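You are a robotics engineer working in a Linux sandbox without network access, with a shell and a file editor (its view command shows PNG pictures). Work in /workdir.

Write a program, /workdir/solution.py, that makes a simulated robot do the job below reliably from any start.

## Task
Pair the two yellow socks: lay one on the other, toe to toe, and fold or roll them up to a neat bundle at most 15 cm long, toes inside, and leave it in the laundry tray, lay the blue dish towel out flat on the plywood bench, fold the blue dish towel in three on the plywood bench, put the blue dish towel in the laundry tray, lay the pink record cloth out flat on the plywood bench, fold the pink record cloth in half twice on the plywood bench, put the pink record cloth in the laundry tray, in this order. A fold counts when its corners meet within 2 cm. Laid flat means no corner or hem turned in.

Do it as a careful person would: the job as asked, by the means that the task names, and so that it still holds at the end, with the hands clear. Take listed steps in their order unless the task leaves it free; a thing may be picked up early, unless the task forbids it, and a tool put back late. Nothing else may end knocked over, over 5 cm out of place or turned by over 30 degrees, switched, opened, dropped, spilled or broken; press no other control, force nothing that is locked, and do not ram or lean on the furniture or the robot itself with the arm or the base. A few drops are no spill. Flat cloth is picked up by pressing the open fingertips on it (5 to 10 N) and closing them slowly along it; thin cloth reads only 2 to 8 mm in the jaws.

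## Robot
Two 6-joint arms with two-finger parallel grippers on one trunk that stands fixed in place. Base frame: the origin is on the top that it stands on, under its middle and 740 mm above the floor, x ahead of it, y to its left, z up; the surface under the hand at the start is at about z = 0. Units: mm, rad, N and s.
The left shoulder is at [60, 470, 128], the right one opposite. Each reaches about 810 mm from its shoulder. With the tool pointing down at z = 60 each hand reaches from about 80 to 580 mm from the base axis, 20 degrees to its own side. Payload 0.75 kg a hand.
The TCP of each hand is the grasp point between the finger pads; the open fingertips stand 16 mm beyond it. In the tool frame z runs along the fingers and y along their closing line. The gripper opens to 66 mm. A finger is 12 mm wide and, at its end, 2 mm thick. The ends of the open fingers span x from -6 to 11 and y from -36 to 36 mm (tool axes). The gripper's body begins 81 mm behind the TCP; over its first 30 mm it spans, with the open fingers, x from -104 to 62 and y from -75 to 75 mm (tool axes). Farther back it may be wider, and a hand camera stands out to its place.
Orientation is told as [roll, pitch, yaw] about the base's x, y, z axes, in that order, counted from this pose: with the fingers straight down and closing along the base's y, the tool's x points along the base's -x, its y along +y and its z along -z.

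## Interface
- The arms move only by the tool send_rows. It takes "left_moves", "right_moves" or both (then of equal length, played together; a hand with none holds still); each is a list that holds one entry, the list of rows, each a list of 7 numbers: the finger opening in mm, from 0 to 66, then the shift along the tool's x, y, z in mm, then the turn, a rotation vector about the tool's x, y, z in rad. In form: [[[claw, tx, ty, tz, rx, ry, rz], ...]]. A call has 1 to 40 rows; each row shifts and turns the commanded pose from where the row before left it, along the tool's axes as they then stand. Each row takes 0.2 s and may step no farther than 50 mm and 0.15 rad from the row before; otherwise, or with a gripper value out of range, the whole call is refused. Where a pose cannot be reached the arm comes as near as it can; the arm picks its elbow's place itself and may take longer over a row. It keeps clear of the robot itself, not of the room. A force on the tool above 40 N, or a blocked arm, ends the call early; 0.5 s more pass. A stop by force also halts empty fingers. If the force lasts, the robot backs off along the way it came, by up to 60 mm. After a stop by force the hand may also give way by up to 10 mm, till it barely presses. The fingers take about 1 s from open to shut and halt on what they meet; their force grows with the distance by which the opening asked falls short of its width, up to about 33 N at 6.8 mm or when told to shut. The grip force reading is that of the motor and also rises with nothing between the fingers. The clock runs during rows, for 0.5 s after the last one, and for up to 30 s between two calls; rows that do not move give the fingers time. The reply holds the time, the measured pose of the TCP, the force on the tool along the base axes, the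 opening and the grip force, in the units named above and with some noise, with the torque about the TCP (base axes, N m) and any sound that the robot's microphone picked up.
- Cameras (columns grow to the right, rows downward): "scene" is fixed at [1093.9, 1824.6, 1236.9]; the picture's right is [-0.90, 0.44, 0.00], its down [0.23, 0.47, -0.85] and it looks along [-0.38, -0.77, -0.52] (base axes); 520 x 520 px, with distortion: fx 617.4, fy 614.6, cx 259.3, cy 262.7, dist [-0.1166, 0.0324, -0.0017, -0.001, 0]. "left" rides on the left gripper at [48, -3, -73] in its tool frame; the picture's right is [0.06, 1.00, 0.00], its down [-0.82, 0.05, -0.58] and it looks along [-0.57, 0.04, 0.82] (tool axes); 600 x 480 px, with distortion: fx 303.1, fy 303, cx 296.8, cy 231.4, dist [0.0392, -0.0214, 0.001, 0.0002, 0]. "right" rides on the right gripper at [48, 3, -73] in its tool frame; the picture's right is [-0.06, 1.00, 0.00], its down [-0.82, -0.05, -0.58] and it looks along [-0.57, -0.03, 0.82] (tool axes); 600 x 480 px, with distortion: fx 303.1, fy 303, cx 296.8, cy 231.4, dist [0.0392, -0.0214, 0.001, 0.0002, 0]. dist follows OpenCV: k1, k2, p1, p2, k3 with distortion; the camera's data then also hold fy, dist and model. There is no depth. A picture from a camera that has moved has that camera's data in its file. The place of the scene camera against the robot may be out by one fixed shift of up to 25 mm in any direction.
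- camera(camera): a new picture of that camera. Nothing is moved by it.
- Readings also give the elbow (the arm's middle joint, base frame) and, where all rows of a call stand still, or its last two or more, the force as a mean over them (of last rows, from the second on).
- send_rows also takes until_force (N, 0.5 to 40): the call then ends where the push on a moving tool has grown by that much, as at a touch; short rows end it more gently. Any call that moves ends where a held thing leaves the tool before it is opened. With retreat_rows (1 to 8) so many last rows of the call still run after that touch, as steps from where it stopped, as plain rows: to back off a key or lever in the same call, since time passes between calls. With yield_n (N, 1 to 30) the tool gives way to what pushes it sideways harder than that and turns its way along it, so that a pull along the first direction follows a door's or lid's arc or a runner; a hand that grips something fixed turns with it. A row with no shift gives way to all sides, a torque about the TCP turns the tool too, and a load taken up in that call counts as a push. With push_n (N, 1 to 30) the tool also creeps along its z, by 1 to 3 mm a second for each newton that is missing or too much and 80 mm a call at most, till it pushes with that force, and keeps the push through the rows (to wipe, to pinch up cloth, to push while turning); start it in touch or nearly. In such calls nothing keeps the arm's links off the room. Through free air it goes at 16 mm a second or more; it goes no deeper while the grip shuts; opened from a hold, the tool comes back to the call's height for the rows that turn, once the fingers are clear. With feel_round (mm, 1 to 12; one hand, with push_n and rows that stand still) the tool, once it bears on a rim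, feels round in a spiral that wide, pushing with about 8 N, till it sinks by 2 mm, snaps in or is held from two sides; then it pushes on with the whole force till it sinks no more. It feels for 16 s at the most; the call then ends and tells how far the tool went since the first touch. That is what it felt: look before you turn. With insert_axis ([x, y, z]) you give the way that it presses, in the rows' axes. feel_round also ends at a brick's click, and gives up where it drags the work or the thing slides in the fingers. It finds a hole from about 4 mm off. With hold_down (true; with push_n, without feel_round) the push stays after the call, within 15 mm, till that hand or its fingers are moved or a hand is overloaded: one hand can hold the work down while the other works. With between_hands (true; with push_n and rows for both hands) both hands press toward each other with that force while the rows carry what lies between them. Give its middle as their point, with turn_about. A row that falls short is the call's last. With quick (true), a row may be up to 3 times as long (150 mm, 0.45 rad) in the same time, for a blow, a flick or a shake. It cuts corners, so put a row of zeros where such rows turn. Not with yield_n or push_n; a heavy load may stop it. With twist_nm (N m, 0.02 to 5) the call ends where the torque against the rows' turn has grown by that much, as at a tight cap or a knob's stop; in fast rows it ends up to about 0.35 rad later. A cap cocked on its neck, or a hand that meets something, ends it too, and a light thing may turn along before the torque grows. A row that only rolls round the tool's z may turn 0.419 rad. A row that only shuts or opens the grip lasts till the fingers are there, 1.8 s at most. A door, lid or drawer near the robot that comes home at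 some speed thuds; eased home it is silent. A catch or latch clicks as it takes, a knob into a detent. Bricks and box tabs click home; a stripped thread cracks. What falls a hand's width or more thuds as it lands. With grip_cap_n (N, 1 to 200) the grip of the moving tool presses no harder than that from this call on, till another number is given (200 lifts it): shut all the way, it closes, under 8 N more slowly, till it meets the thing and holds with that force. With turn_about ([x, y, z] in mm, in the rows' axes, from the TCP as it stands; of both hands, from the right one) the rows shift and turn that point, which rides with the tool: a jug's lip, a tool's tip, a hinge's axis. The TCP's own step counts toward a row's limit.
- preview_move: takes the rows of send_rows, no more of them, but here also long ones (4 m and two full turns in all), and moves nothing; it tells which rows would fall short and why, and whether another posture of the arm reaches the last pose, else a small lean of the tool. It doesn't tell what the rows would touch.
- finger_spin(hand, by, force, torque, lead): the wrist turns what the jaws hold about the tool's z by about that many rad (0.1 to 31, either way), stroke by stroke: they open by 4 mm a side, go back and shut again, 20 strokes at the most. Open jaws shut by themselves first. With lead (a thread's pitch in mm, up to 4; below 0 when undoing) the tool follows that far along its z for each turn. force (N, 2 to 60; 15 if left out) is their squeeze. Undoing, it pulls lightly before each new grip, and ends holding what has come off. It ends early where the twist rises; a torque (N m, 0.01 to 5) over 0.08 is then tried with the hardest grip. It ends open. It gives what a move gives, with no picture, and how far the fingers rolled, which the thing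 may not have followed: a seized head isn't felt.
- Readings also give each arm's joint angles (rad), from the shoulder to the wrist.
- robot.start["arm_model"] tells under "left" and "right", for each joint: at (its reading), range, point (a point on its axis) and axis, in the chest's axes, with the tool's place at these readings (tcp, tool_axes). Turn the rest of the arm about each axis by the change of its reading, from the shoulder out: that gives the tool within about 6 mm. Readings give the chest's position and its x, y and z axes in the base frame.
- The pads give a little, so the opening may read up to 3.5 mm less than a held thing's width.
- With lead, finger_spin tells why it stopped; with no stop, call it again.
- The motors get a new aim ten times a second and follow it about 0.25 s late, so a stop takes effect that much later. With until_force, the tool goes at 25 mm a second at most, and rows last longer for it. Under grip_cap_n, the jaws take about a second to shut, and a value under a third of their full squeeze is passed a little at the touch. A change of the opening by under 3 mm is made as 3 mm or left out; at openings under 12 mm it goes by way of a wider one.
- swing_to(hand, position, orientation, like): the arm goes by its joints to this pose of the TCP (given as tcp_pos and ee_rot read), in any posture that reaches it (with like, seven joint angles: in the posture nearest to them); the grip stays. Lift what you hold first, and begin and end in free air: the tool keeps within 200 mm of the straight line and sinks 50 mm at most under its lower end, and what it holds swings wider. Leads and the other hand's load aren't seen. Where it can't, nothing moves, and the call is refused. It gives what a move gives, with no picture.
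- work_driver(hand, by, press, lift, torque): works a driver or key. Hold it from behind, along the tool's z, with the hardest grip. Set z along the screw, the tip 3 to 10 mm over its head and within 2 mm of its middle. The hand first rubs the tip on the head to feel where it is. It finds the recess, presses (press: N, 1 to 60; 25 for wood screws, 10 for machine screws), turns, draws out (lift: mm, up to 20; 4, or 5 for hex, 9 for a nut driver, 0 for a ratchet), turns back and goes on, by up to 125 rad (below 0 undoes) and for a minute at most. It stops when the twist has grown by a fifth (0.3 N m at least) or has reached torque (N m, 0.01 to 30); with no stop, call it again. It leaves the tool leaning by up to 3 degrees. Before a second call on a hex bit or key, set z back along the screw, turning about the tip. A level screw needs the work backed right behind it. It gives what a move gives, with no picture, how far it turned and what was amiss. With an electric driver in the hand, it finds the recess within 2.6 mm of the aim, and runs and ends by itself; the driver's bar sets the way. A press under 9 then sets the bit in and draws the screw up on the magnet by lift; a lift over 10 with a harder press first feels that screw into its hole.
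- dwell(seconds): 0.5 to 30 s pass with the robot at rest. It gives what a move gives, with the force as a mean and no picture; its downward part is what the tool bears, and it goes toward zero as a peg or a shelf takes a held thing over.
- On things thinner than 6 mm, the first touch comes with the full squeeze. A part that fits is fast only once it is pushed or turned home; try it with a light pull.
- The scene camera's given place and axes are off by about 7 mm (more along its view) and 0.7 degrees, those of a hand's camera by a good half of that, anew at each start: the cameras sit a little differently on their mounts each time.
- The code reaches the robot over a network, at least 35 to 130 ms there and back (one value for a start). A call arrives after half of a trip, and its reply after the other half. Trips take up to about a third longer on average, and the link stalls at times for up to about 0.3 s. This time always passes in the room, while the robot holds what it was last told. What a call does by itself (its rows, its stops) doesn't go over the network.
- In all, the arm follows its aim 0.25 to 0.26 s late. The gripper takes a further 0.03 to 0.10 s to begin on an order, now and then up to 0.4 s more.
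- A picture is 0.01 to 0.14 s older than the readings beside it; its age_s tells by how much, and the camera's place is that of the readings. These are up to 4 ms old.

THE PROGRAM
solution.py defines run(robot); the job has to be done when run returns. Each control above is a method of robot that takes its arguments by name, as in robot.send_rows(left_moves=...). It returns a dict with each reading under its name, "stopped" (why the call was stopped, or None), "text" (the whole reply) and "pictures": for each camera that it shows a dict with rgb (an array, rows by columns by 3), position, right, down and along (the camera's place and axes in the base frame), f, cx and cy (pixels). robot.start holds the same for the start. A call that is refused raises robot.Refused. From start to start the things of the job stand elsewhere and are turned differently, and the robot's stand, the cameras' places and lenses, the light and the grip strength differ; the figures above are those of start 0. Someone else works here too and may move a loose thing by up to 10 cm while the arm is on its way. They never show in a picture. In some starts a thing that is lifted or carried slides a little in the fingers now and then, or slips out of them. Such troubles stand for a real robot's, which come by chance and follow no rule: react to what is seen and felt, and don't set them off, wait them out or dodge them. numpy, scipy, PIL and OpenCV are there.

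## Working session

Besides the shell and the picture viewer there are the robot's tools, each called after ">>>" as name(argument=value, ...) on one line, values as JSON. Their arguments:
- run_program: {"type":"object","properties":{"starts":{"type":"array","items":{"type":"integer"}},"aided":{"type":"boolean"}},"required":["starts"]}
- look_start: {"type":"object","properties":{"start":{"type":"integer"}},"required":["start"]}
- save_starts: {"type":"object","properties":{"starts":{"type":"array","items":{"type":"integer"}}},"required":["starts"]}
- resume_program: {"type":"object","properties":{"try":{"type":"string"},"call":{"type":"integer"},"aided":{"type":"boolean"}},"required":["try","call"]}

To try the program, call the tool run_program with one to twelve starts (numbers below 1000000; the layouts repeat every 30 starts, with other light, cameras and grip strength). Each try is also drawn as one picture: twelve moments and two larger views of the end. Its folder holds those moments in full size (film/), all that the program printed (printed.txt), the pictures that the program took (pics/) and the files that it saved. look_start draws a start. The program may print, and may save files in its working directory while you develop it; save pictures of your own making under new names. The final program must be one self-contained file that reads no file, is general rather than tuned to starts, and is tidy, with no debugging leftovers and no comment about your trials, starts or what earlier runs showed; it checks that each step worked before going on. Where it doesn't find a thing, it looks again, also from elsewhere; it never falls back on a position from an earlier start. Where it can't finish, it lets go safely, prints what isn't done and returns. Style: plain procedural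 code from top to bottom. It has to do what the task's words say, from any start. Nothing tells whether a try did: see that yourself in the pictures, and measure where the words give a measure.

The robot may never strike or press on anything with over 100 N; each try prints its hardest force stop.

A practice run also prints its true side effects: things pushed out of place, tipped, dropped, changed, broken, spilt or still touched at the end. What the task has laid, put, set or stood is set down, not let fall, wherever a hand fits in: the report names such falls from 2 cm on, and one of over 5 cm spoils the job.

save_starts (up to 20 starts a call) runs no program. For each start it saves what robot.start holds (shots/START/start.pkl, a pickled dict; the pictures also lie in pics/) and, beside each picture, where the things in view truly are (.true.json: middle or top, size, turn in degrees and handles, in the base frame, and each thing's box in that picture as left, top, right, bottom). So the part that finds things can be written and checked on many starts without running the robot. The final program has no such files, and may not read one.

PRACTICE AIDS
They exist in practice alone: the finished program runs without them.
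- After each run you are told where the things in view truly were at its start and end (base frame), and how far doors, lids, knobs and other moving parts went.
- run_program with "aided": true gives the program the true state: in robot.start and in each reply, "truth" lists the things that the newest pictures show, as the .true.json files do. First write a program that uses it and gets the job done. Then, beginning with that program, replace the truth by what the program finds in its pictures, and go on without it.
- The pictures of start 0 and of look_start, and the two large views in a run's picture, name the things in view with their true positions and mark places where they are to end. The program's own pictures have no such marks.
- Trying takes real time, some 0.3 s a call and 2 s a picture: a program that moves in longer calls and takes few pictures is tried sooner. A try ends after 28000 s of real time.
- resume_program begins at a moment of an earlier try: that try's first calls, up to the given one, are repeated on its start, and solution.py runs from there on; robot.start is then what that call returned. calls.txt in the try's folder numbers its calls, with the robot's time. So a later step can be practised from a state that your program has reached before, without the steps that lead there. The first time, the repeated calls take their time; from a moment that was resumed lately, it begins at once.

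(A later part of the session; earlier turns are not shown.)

View /workdir/pics/v.png

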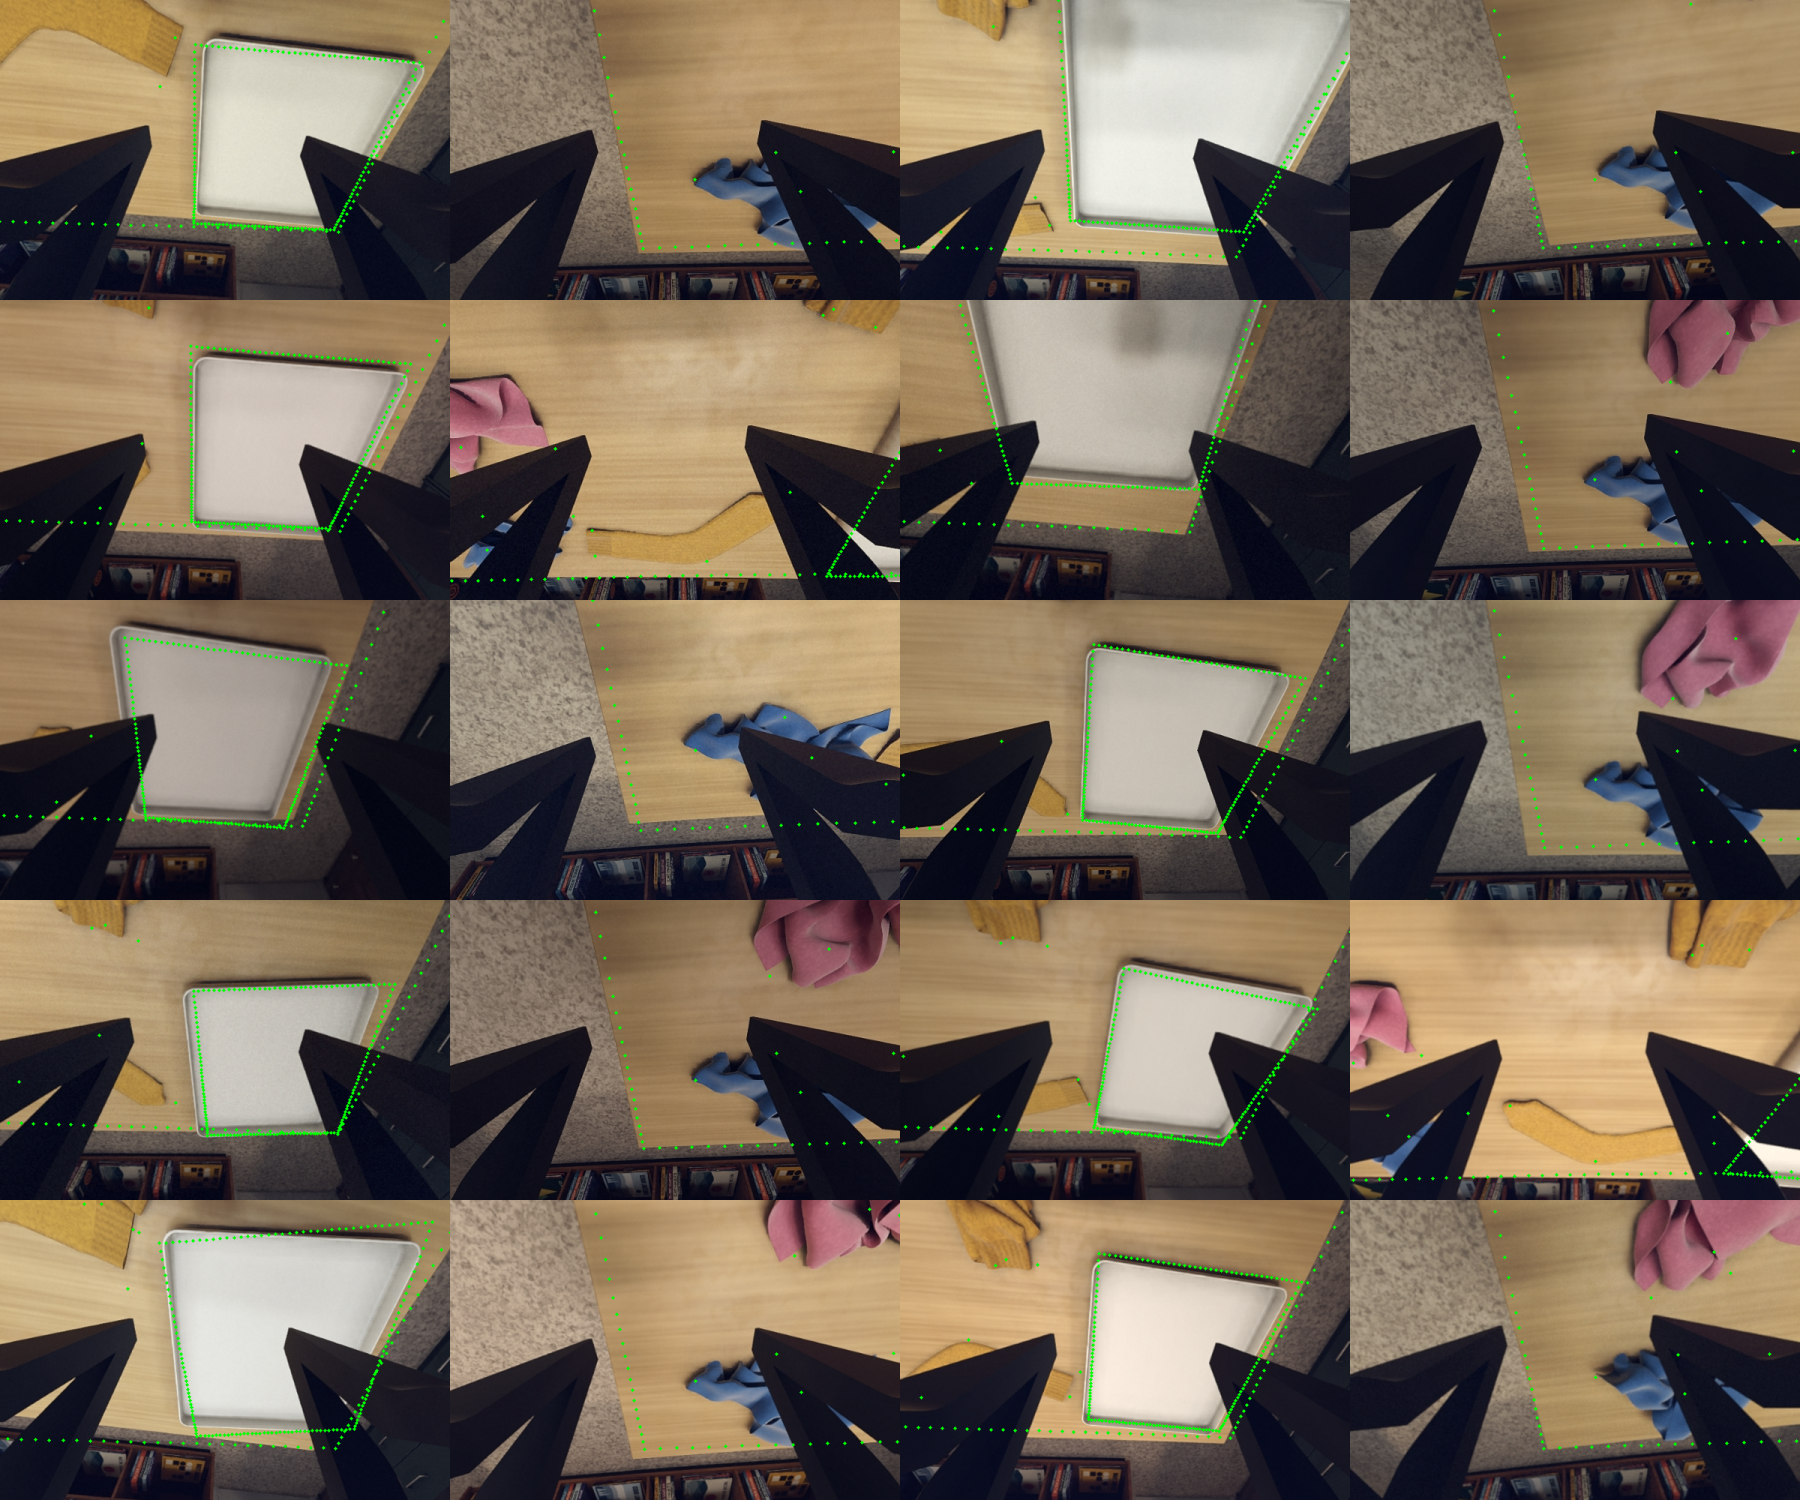

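```bash
cd /workdir; cat > dev/base1.py <<'E'
import time, pickle
import numpy as np, cv2
from scipy.spatial.transform import Rotation as Rot
np.set_printoptions(precision=3, suppress=True, linewidth=160)
R0 = np.diag([-1.0, 1.0, -1.0])
S = {}
LOG = []
HANDS=('left','right')
SIDE={'left':-1.0,'right':1.0}
SHOULDER={'left':np.array([60.,470,128]),'right':np.array([60.,-470,128])}
L1,A1,L2,L3=305.94,0.1974,300.0,199.7
def rz(a): c,s=np.cos(a),np.sin(a); return np.array([[c,-s,0],[s,c,0],[0,0,1.]])
def ry(a): c,s=np.cos(a),np.sin(a); return np.array([[c,0,s],[0,1.,0],[-s,0,c]])
def rx(a): c,s=np.cos(a),np.sin(a); return np.array([[1.,0,0],[0,c,-s],[0,s,c]])
def fk(h,q):
    A=rz(q[0]); B=A@ry(q[1]+q[2]); R=B@rz(q[3])@ry(q[4])@rz(q[5])
    return SHOULDER[h]+L1*(A@ry(q[1]+A1))[:,2]+L2*B[:,2]+L3*R[:,2],R
def joints(h,r=None):
    q=np.array((r or S['r'])[h+'_joint angles'])[[0,1,3,4,5,6]]; q[[0,3,5]]*=SIDE[h]; return q
def ik(h,p,R):
    w=np.asarray(p)-L3*R[:,2]-SHOULDER[h]; d=np.linalg.norm(w)
    if d>L1+L2-4: return None
    q0=np.arctan2(w[1],w[0]); el=np.arctan2(np.hypot(w[0],w[1]),w[2])
    a=np.arccos((L1*L1+d*d-L2*L2)/(2*L1*d)); b=np.arccos((L2*L2+d*d-L1*L1)/(2*L2*d))
    q1=el-a-A1; q2=el+b-q1
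    M=(rz(q0)@ry(q1+q2)).T@R
    q4=np.arccos(np.clip(M[2,2],-1,1)); q3=np.arctan2(M[1,2],M[0,2]); q5=np.arctan2(M[2,1],-M[2,0])
    return np.array([q0,q1,q2,q3,q4,q5])
def ok(h,p,R):
    q=ik(h,p,R)
    return q is not None and q[4]<2.17 and abs(q[5])<3.0 and q[1]<1.2 and q[2]<3.0 and abs(q[3])<3
def rot_of(rpy): return Rot.from_euler('xyz', rpy).as_matrix() @ R0
def down(h,p,yaw=None,lean=0.0):
    """tool pointing down, leaning outward by lean; yaw absolute"""
    az=np.arctan2(p[1]-SHOULDER[h][1],p[0]-SHOULDER[h][0])
    if yaw is None: yaw=az
    return rz(az)@ry(-lean)@rz(yaw-az)@R0
def auto(h,p,yaw=None,lean=0.0):
    for l in np.arange(lean,1.6,0.04):
        R=down(h,p,yaw,l)
        if ok(h,p,R): return np.array(p,float),R
    raise ValueError(('unreachable',h,p))
def pose(h): 
    r=S['r']; return np.array(r[h+'_tcp_pos'],float), rot_of(r[h+'_ee_rot'])
KNOWN=('time_s','left_','right_','chest','left joints','right joints')
def note(r,t0,what,hs=HANDS):
    S['r']=r; S['n']+=1
    print(f"[{S['n']}] {what} real={time.time()-t0:.1f} t={r['time_s']} stop={r['stopped']}",[l for l in r['text'].split('\n') if not l.startswith(KNOWN)])
    for h in hs:
        print('   ',h,r[h+'_tcp_pos'],r[h+'_ee_rot'],'F',r[h+'_contact_force'],'op',r[h+'_opening'],r[h+'_gripper_force'],'d',(pose(h)[0]-S['cmd'][h][0]).round(1))
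def sync(h): S['cmd'][h]=pose(h)
def init(robot):
    S['robot']=robot; S['r']=robot.start; S['n']=0
    S['cmd']={h:pose(h) for h in HANDS}
    S['grip']={h:(66 if robot.start[h+'_opening']>60 else 0) for h in HANDS}
def path(step=45,**kw):
    """each hand: list of (p,R,grip) waypoints, same count for both"""
    tg={h:kw.pop(h) for h in HANDS if h in kw}
    nmin=kw.pop('n',1); rstep=0.42 if kw.get('quick') else 0.14
    rows={h:[] for h in tg}
    for k in range(len(next(iter(tg.values())))):
        n=nmin
        for h in tg:
            p,R,g=tg[h][k]; p0,Ra=S['cmd'][h]
            n=max(n,int(np.ceil(np.linalg.norm(np.array(p)-p0)/step)),int(np.ceil(Rot.from_matrix(Ra.T@R).magnitude()/rstep)))
        for h in tg:
            p,R,g=tg[h][k]; p0,Ra=S['cmd'][h]; rv=Rot.from_matrix(Ra.T@R).as_rotvec()/n; d=(np.array(p)-p0)/n; Rc=Ra
            g0=S['grip'][h]; g=g0 if g is None else g
            for i in range(n):
                rows[h].append([float(g0+(g-g0)*(i+1)/n),*map(float,Rc.T@d),*map(float,rv)]); Rc=Rc@Rot.from_rotvec(rv).as_matrix()
            S['cmd'][h]=(np.array(p,float),R); S['grip'][h]=g
    N=len(next(iter(rows.values())))
    for i in range(0,N,40):
        t0=time.time(); r=S['robot'].send_rows(**{h+'_moves':[rows[h][i:i+40]] for h in tg},**kw); note(r,t0,f'go n={N} {kw}',list(tg))
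    for h in tg:
        if r['stopped'] or np.linalg.norm(pose(h)[0]-S['cmd'][h][0])>25 or 'push_n' in kw: sync(h)
    return r
def go(**kw):
    for h in HANDS:
        if h in kw: kw[h]=[tuple(kw[h])+(None,)*(3-len(kw[h]))]
    return path(**kw)
def grip(h,g,**kw): return go(**{h:(*S['cmd'][h],g)},**kw)
def truth(name,k=0):
    return [t for t in S['truth'] if name in t['name']][k]
def cam(h,show=None):
    t0=time.time(); r=S['robot'].camera(camera=h); S['n']+=1; print(f"[{S['n']}] cam",h,f'{time.time()-t0:.1f}')
    S['truth']=r.get('truth')
    LOG.append(dict(h=h,pic=dict(r['pictures'][h]),r={k:v for k,v in S['r'].items() if k!='pictures'},truth=r.get('truth')))
    pickle.dump(LOG,open('log.pkl','wb'))
    if show:
        for t in S['truth']:
            if show in t['name']: print('      ',t)
    return r
def look(h,target,dist,az,tilt):
    """camera looks at target from distance, azimuth of view az, tilt from straight down"""
    R=rz(az)@ry(0.61+0.30-tilt)@R0
    v=rz(az)@np.array([np.sin(tilt),0,-np.cos(tilt)])
    return np.asarray(target)-dist*v-R@np.array([48,0,-73.]),R
E
cat dev/base1.py > solution.py; cat >> solution.py <<'E'
def pinch(h,xy,yaw,z0=40,op=40,n=7,lean=0):
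    p,R=auto(h,[*xy,16],yaw,lean); print('lean',np.arccos(-R[2,2]))
    path(**{h:[(p+[0,0,100],R,op),(p+[0,0,z0-16],R,op)]})
    grip(h,op,n=10,push_n=n)
    grip(h,0,n=8,push_n=n)
    grip(h,0,n=2)
    p,R=S['cmd'][h]
    go(**{h:(p+[0,0,60],R)},step=15)
def run(robot):
    init(robot)
    print(fk('left',joints('left'))[0],pose('left')[0],ik('left',*pose('left')),joints('left'))
    pinch('right',[518,-190],0.3,z0=30)
    cam('right','blue')
    path(right=[auto('right',[480,-200,300])+(0,),auto('right',[420,-80,560],lean=1.0)+(0,)],step=30)
    go(left=auto('left',[330,250,250],lean=0.9))
    cam('left','blue');cam('scene','blue');cam('right')
    # lay down by dragging
    path(right=[auto('right',[500,120,400],lean=0.6)+(0,),auto('right',[450,-50,150],lean=0.3)+(0,),auto('right',[350,-150,30],lean=0.1)+(0,)],step=30)
    grip('right',50,n=2)
    go(right=auto('right',[300,-300,250]),left=auto('left',[400,200,250]))
    cam('left','blue');cam('right')
    pinch('left',[505,165],-0.2,z0=30)
    cam('left','sock')
    go(left=auto('left',[450,165,250]))
    cam('left','sock');cam('right')
E
```

```text
(no output)
```

>>> run_program(starts=[0], aided=true)

```text
start 0: the program crashed; ended at 18 s after 11 calls; force stops 0; side effects: wash dish is still touched; picture: runs/005_start0/film.png
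truly, at the start (base frame, mm): wash tray top [488.0, 440.0, 4.0], turned 85.0 degrees; yellow sock middle [526.0, 7.0, 3.0], its own corners (two of the hem, then the upper outer ends) [[625.0, -149.0, 7.0], [449.0, -27.0, 2.0], [474.0, 195.0, 3.0], [548.0, 182.0, 6.0]], the middle of its top edge [546.0, -15.0, 3.0], 100% lying open; yellow sock middle [224.0, 130.0, 14.0], its own corners (two of the hem, then the upper outer ends) [[176.0, 158.0, 8.0], [275.0, 104.0, 1.0], [292.0, 151.0, 2.0], [279.0, 89.0, 13.0]], the middle of its top edge [192.0, 120.0, 22.0], 37% lying open; blue dish towel middle [578.0, -303.0, 24.0], its own corners [[550.0, -447.0, 1.0], [510.0, -336.0, 1.0], [518.0, -180.0, 1.0], [544.0, -315.0, 45.0]], 21% lying open; plywood bench top [310.0, 50.0, 0.0], turned 90.0 degrees; pink record cloth middle [371.0, -283.0, 16.0], its own corners [[416.0, -369.0, 1.0], [390.0, -295.0, 1.0], [405.0, -178.0, 1.0], [388.0, -298.0, 36.0]], 28% lying open; laundry tray middle [488.0, 440.0, 18.0], turned 85.0 degrees
truly, at the end (base frame, mm): wash tray top [488.0, 440.0, 4.0], turned 85.0 degrees; yellow sock middle [526.0, 7.0, 3.0], its own corners (two of the hem, then the upper outer ends) [[625.0, -149.0, 7.0], [449.0, -27.0, 2.0], [474.0, 195.0, 3.0], [548.0, 182.0, 6.0]], the middle of its top edge [546.0, -15.0, 2.0], 100% lying open; yellow sock middle [224.0, 130.0, 14.0], its own corners (two of the hem, then the upper outer ends) [[176.0, 158.0, 8.0], [275.0, 104.0, 1.0], [292.0, 151.0, 2.0], [279.0, 89.0, 13.0]], the middle of its top edge [192.0, 120.0, 22.0], 37% lying open; blue dish towel middle [429.0, -54.0, 324.0], its own corners [[453.0, 8.0, 93.0], [462.0, -136.0, 188.0], [413.0, -78.0, 573.0], [478.0, -88.0, 335.0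]], 9% lying open; plywood bench top [310.0, 50.0, 0.0], turned 90.0 degrees; pink record cloth middle [371.0, -283.0, 16.0], its own corners [[416.0, -369.0, 1.0], [390.0, -295.0, 1.0], [405.0, -178.0, 1.0], [388.0, -298.0, 36.0]], 28% lying open; laundry tray middle [488.0, 440.0, 18.0], turned 85.0 degrees
7, -190.1, 17.2] [-0.005, -0.014, 0.302] F [1.5, 1.7, 12.1] op 40.0 0.0 d [  4.7  -0.1 -12.8]
[3] go n=8 {'push_n': 7} real=12.8 t=8.7 stop=None []
    right [525.0, -194.3, 17.5] [-0.007, -0.016, 0.293] F [1.0, -0.2, 10.8] op 0.0 31.7 d [ 2.3 -4.2  0.3]
[4] go n=2 {} real=3.3 t=9.7 stop=None []
    right [524.9, -194.3, 17.5] [-0.007, -0.016, 0.293] F [1.0, -0.1, 11.1] op 0.0 32.1 d [-0.1  0.   0. ]
[5] go n=4 {} real=5.4 t=11.1 stop=None []
    right [518.7, -194.9, 50.2] [-0.016, 0.033, 0.295] F [1.9, 0.6, -3.9] op 0.0 31.8 d [ -6.3  -0.6 -27.3]
[6] cam right 2.5
       {'name': 'blue dish towel', 'centre': [578.0, -302.0, 25.0], 'corners': [[515.0, -418.0, 2.0], [550.0, -447.0, 1.0], [622.0, -230.0, 2.0], [525.0, -193.0, 48.0]], 'top_z': 75.0, 'own_corners': [[550.0, -447.0, 1.0], [510.0, -336.0, 1.0], [525.0, -193.0, 48.0], [542.0, -317.0, 42.0]], 'lies_open': 0.21}
[7] go n=19 {} real=16.8 t=15.5 stop=None []
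    right [408.7, -81.4, 565.8] [-0.035, -1.279, 0.862] F [-0.9, -1.2, -2.9] op 0.0 31.5 d [-11.3  -1.4   5.8]
[8] go n=9 {} real=9.2 t=17.9 stop=None []
    left [331.6, 251.3, 248.3] [-0.004, -0.89, -0.672] F [4.8, -3.7, 2.2] op 66.0 0.0 d [ 1.6  1.3 -1.7]
[9] cam left 3.3
       {'name': 'blue dish towel', 'centre': [431.0, -55.0, 324.0], 'corners': [[416.0, -131.0, 177.0], [464.0, -136.0, 189.0], [462.0, 4.0, 93.0], [397.0, -8.0, 280.0]], 'top_z': 577.0, 'own_corners': [[462.0, 4.0, 93.0], [464.0, -136.0, 189.0], [413.0, -78.0, 573.0], [472.0, -94.0, 335.0]], 'lies_open': 0.09}
[10] cam scene 1.3
       {'name': 'blue dish towel', 'centre': [430.0, -54.0, 324.0], 'corners': [[394.0, -9.0, 281.0], [415.0, -130.0, 177.0], [463.0, -135.0, 188.0], [457.0, 7.0, 93.0]], 'top_z': 577.0, 'own_corners': [[457.0, 7.0, 93.0], [463.0, -135.0, 188.0], [413.0, -78.0, 573.0], [475.0, -91.0, 335.0]], 'lies_open': 0.09}
[11] cam right 2.4
Traceback (most recent call last):
  File "solution.py", line 116, in run
    path(right=[auto('right',[500,120,400],lean=0.6)+(0,),auto('right',[450,-50,150],lean=0.3)+(0,),auto('right',[350,-150,30],lean=0.1)+(0,)],step=30)
                ~~~~^^^^^^^^^^^^^^^^^^^^^^^^^^^^^^^^
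  File "solution.py", line 42, in auto
    raise ValueError(('unreachable',h,p))
ValueError: ('unreachable', 'right', [500, 120, 400])
```

```bash
cd /workdir; head -12 runs/005_start0/printed.txt; cat > dev/mont.py <<'E'
import sys,glob,cv2,numpy as np
d=sys.argv[1]; lo=int(sys.argv[2]) if len(sys.argv)>2 else 1; hi=int(sys.argv[3]) if len(sys.argv)>3 else 9999
sc=float(sys.argv[4]) if len(sys.argv)>4 else 0.8
fs=[f for f in sorted(glob.glob(d+'/pics/*.png')) if lo<=int(f.split('/')[-1].split('_')[0])<=hi]
a=[]
for f in fs:
    im=cv2.imread(f); c=np.zeros((480,600,3),np.uint8); im=im[:480]; c[:,:im.shape[1]]=im
    cv2.putText(c,f.split('/')[-1][:-4],(5,470),0,0.9,(0,255,0),2); a.append(cv2.resize(c,None,fx=sc,fy=sc,interpolation=cv2.INTER_AREA))
k=min(len(a),int(1900//(600*sc)))
while len(a)%k: a.append(a[0]*0)
cv2.imwrite('pics/v.png',np.vstack([np.hstack(a[i:i+k]) for i in range(0,len(a),k)]))
E
python3 dev/mont.py runs/005_start0
```

```text
[348.062 398.076 286.697] [347.7 398.2 286.8] [-0.245 -0.185  1.58   0.001  1.76  -0.245] [-0.246 -0.183  1.578  0.002  1.761 -0.246]
lean 0.0
[1] go n=10 {} real=4.8 t=2.6 stop=None []
    right [520.7, -190.9, 33.5] [-0.007, -0.004, 0.302] F [0.7, 1.1, 2.4] op 40.0 0.0 d [ 2.7 -0.9  3.5]
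[2] go n=10 {'push_n': 7} real=7.6 t=5.2 stop=None []
    right [522.7, -190.1, 17.2] [-0.005, -0.014, 0.302] F [1.5, 1.7, 12.1] op 40.0 0.0 d [  4.7  -0.1 -12.8]
[3] go n=8 {'push_n': 7} real=12.8 t=8.7 stop=None []
    right [525.0, -194.3, 17.5] [-0.007, -0.016, 0.293] F [1.0, -0.2, 10.8] op 0.0 31.7 d [ 2.3 -4.2  0.3]
[4] go n=2 {} real=3.3 t=9.7 stop=None []
    right [524.9, -194.3, 17.5] [-0.007, -0.016, 0.293] F [1.0, -0.1, 11.1] op 0.0 32.1 d [-0.1  0.   0. ]
[5] go n=4 {} real=5.4 t=11.1 stop=None []
    right [518.7, -194.9, 50.2] [-0.016, 0.033, 0.295] F [1.9, 0.6, -3.9] op 0.0 31.8 d [ -6.3  -0.6 -27.3]
```

View /workdir/pics/v.png

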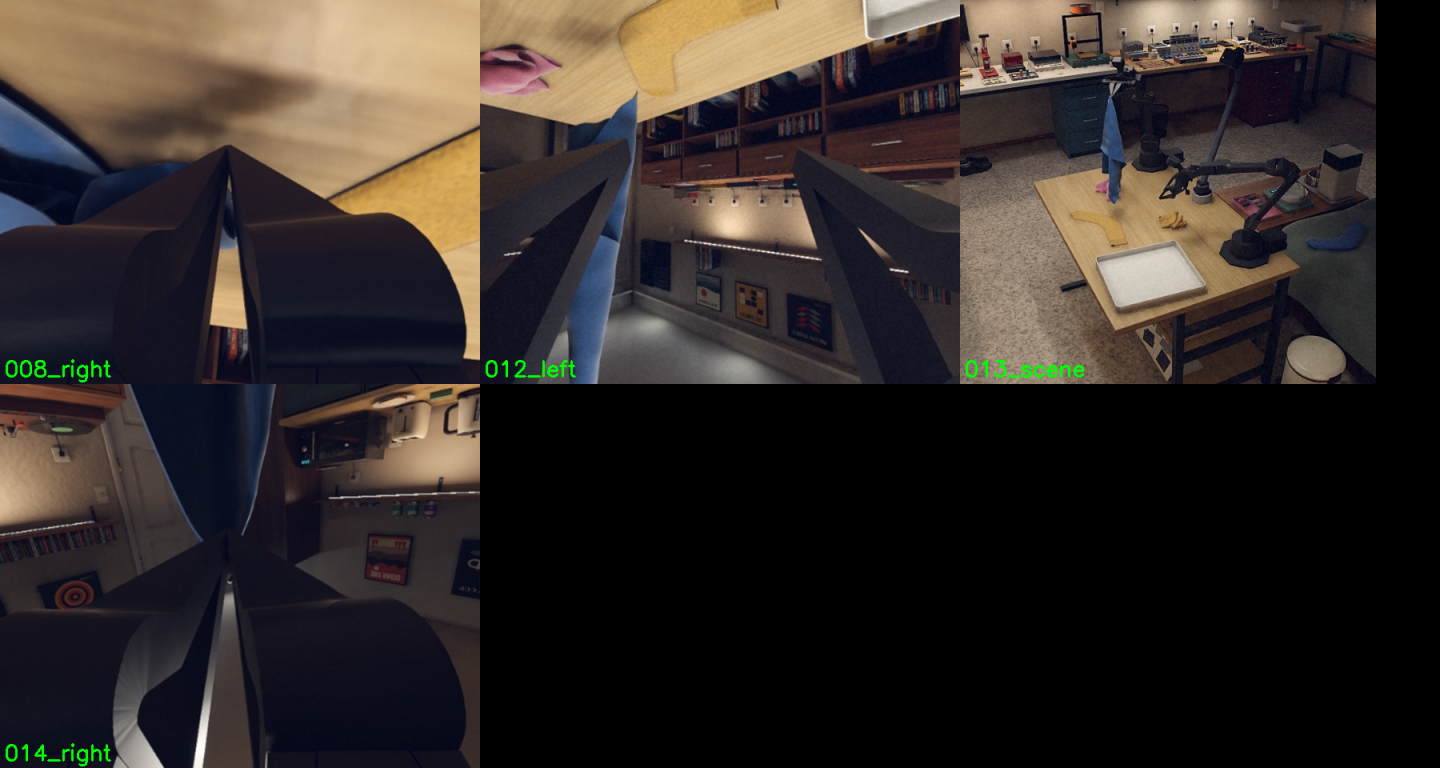

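```bash
cd /workdir; cat dev/base1.py > solution.py; cat >> solution.py <<'E'
QS=[(0.15,-0.15,1.45,0,1.85,0.15),(0.85,0.15,0.65,0,2.05,0),(0.5,0.1,0.9,0.0,2.1,-0.8),(0.6,0.35,0.9,0.0,1.9,0.9),(0.7,0.1,1.5,0.0,1.55,0.6),(0.9,0.1,1.5,0.0,1.3,-0.9),
    (0.3,0.3,1.2,0.4,1.6,0.0),(0.5,0.2,1.2,-0.4,1.6,0.3),(0.5,0.6,0.9,0,1.45,0.0),(0.2,-0.5,2.0,0,1.2,-0.3),(0.6,0.2,0.5,0,1.7,1.6),(0.7,0.2,0.5,0,1.6,2.9)]
def run(robot):
    init(robot)
    print(time.time())
    for i,q in enumerate(QS):
        q=np.array(q); qm=q*[-1,1,1,-1,1,-1]
        a,b=fk('left',qm),fk('right',q)
        go(left=a,right=b,quick=True,step=100)
        if i%2: go(left=a,right=b)
        cam('left');cam('right')
    print(time.time())
E
python3 - <<'E'
exec(open('/workdir/solution.py').read())
for q in QS: p,R=fk('right',q); print(p,R[:,2])
E
```

```text
[ 358.495 -424.887  314.153] [-0.008 -0.001 -1.   ]
[ 308.665 -186.936  433.405] [ 0.19   0.216 -0.958]
[ 367.502 -302.011  383.073] [ 0.036  0.02  -0.999]
[ 425.004 -220.288  284.14 ] [-0.007 -0.005 -1.   ]
[ 356.64  -220.144  212.057] [-0.006 -0.005 -1.   ]
[ 331.831 -127.45   217.85 ] [ 0.149  0.187 -0.971]
[ 469.236 -262.041  234.28 ] [-0.081  0.383 -0.92 ]
[ 483.004 -327.489  278.915] [ 0.299 -0.28  -0.912]
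[ 548.102 -203.349  166.896] [ 0.167  0.091 -0.982]
[ 347.576 -411.705  260.718] [ 0.419  0.085 -0.904]
[ 428.563 -217.853  492.293] [ 0.557  0.381 -0.737]
[ 412.277 -173.281  506.496] [ 0.57   0.48  -0.666]
```

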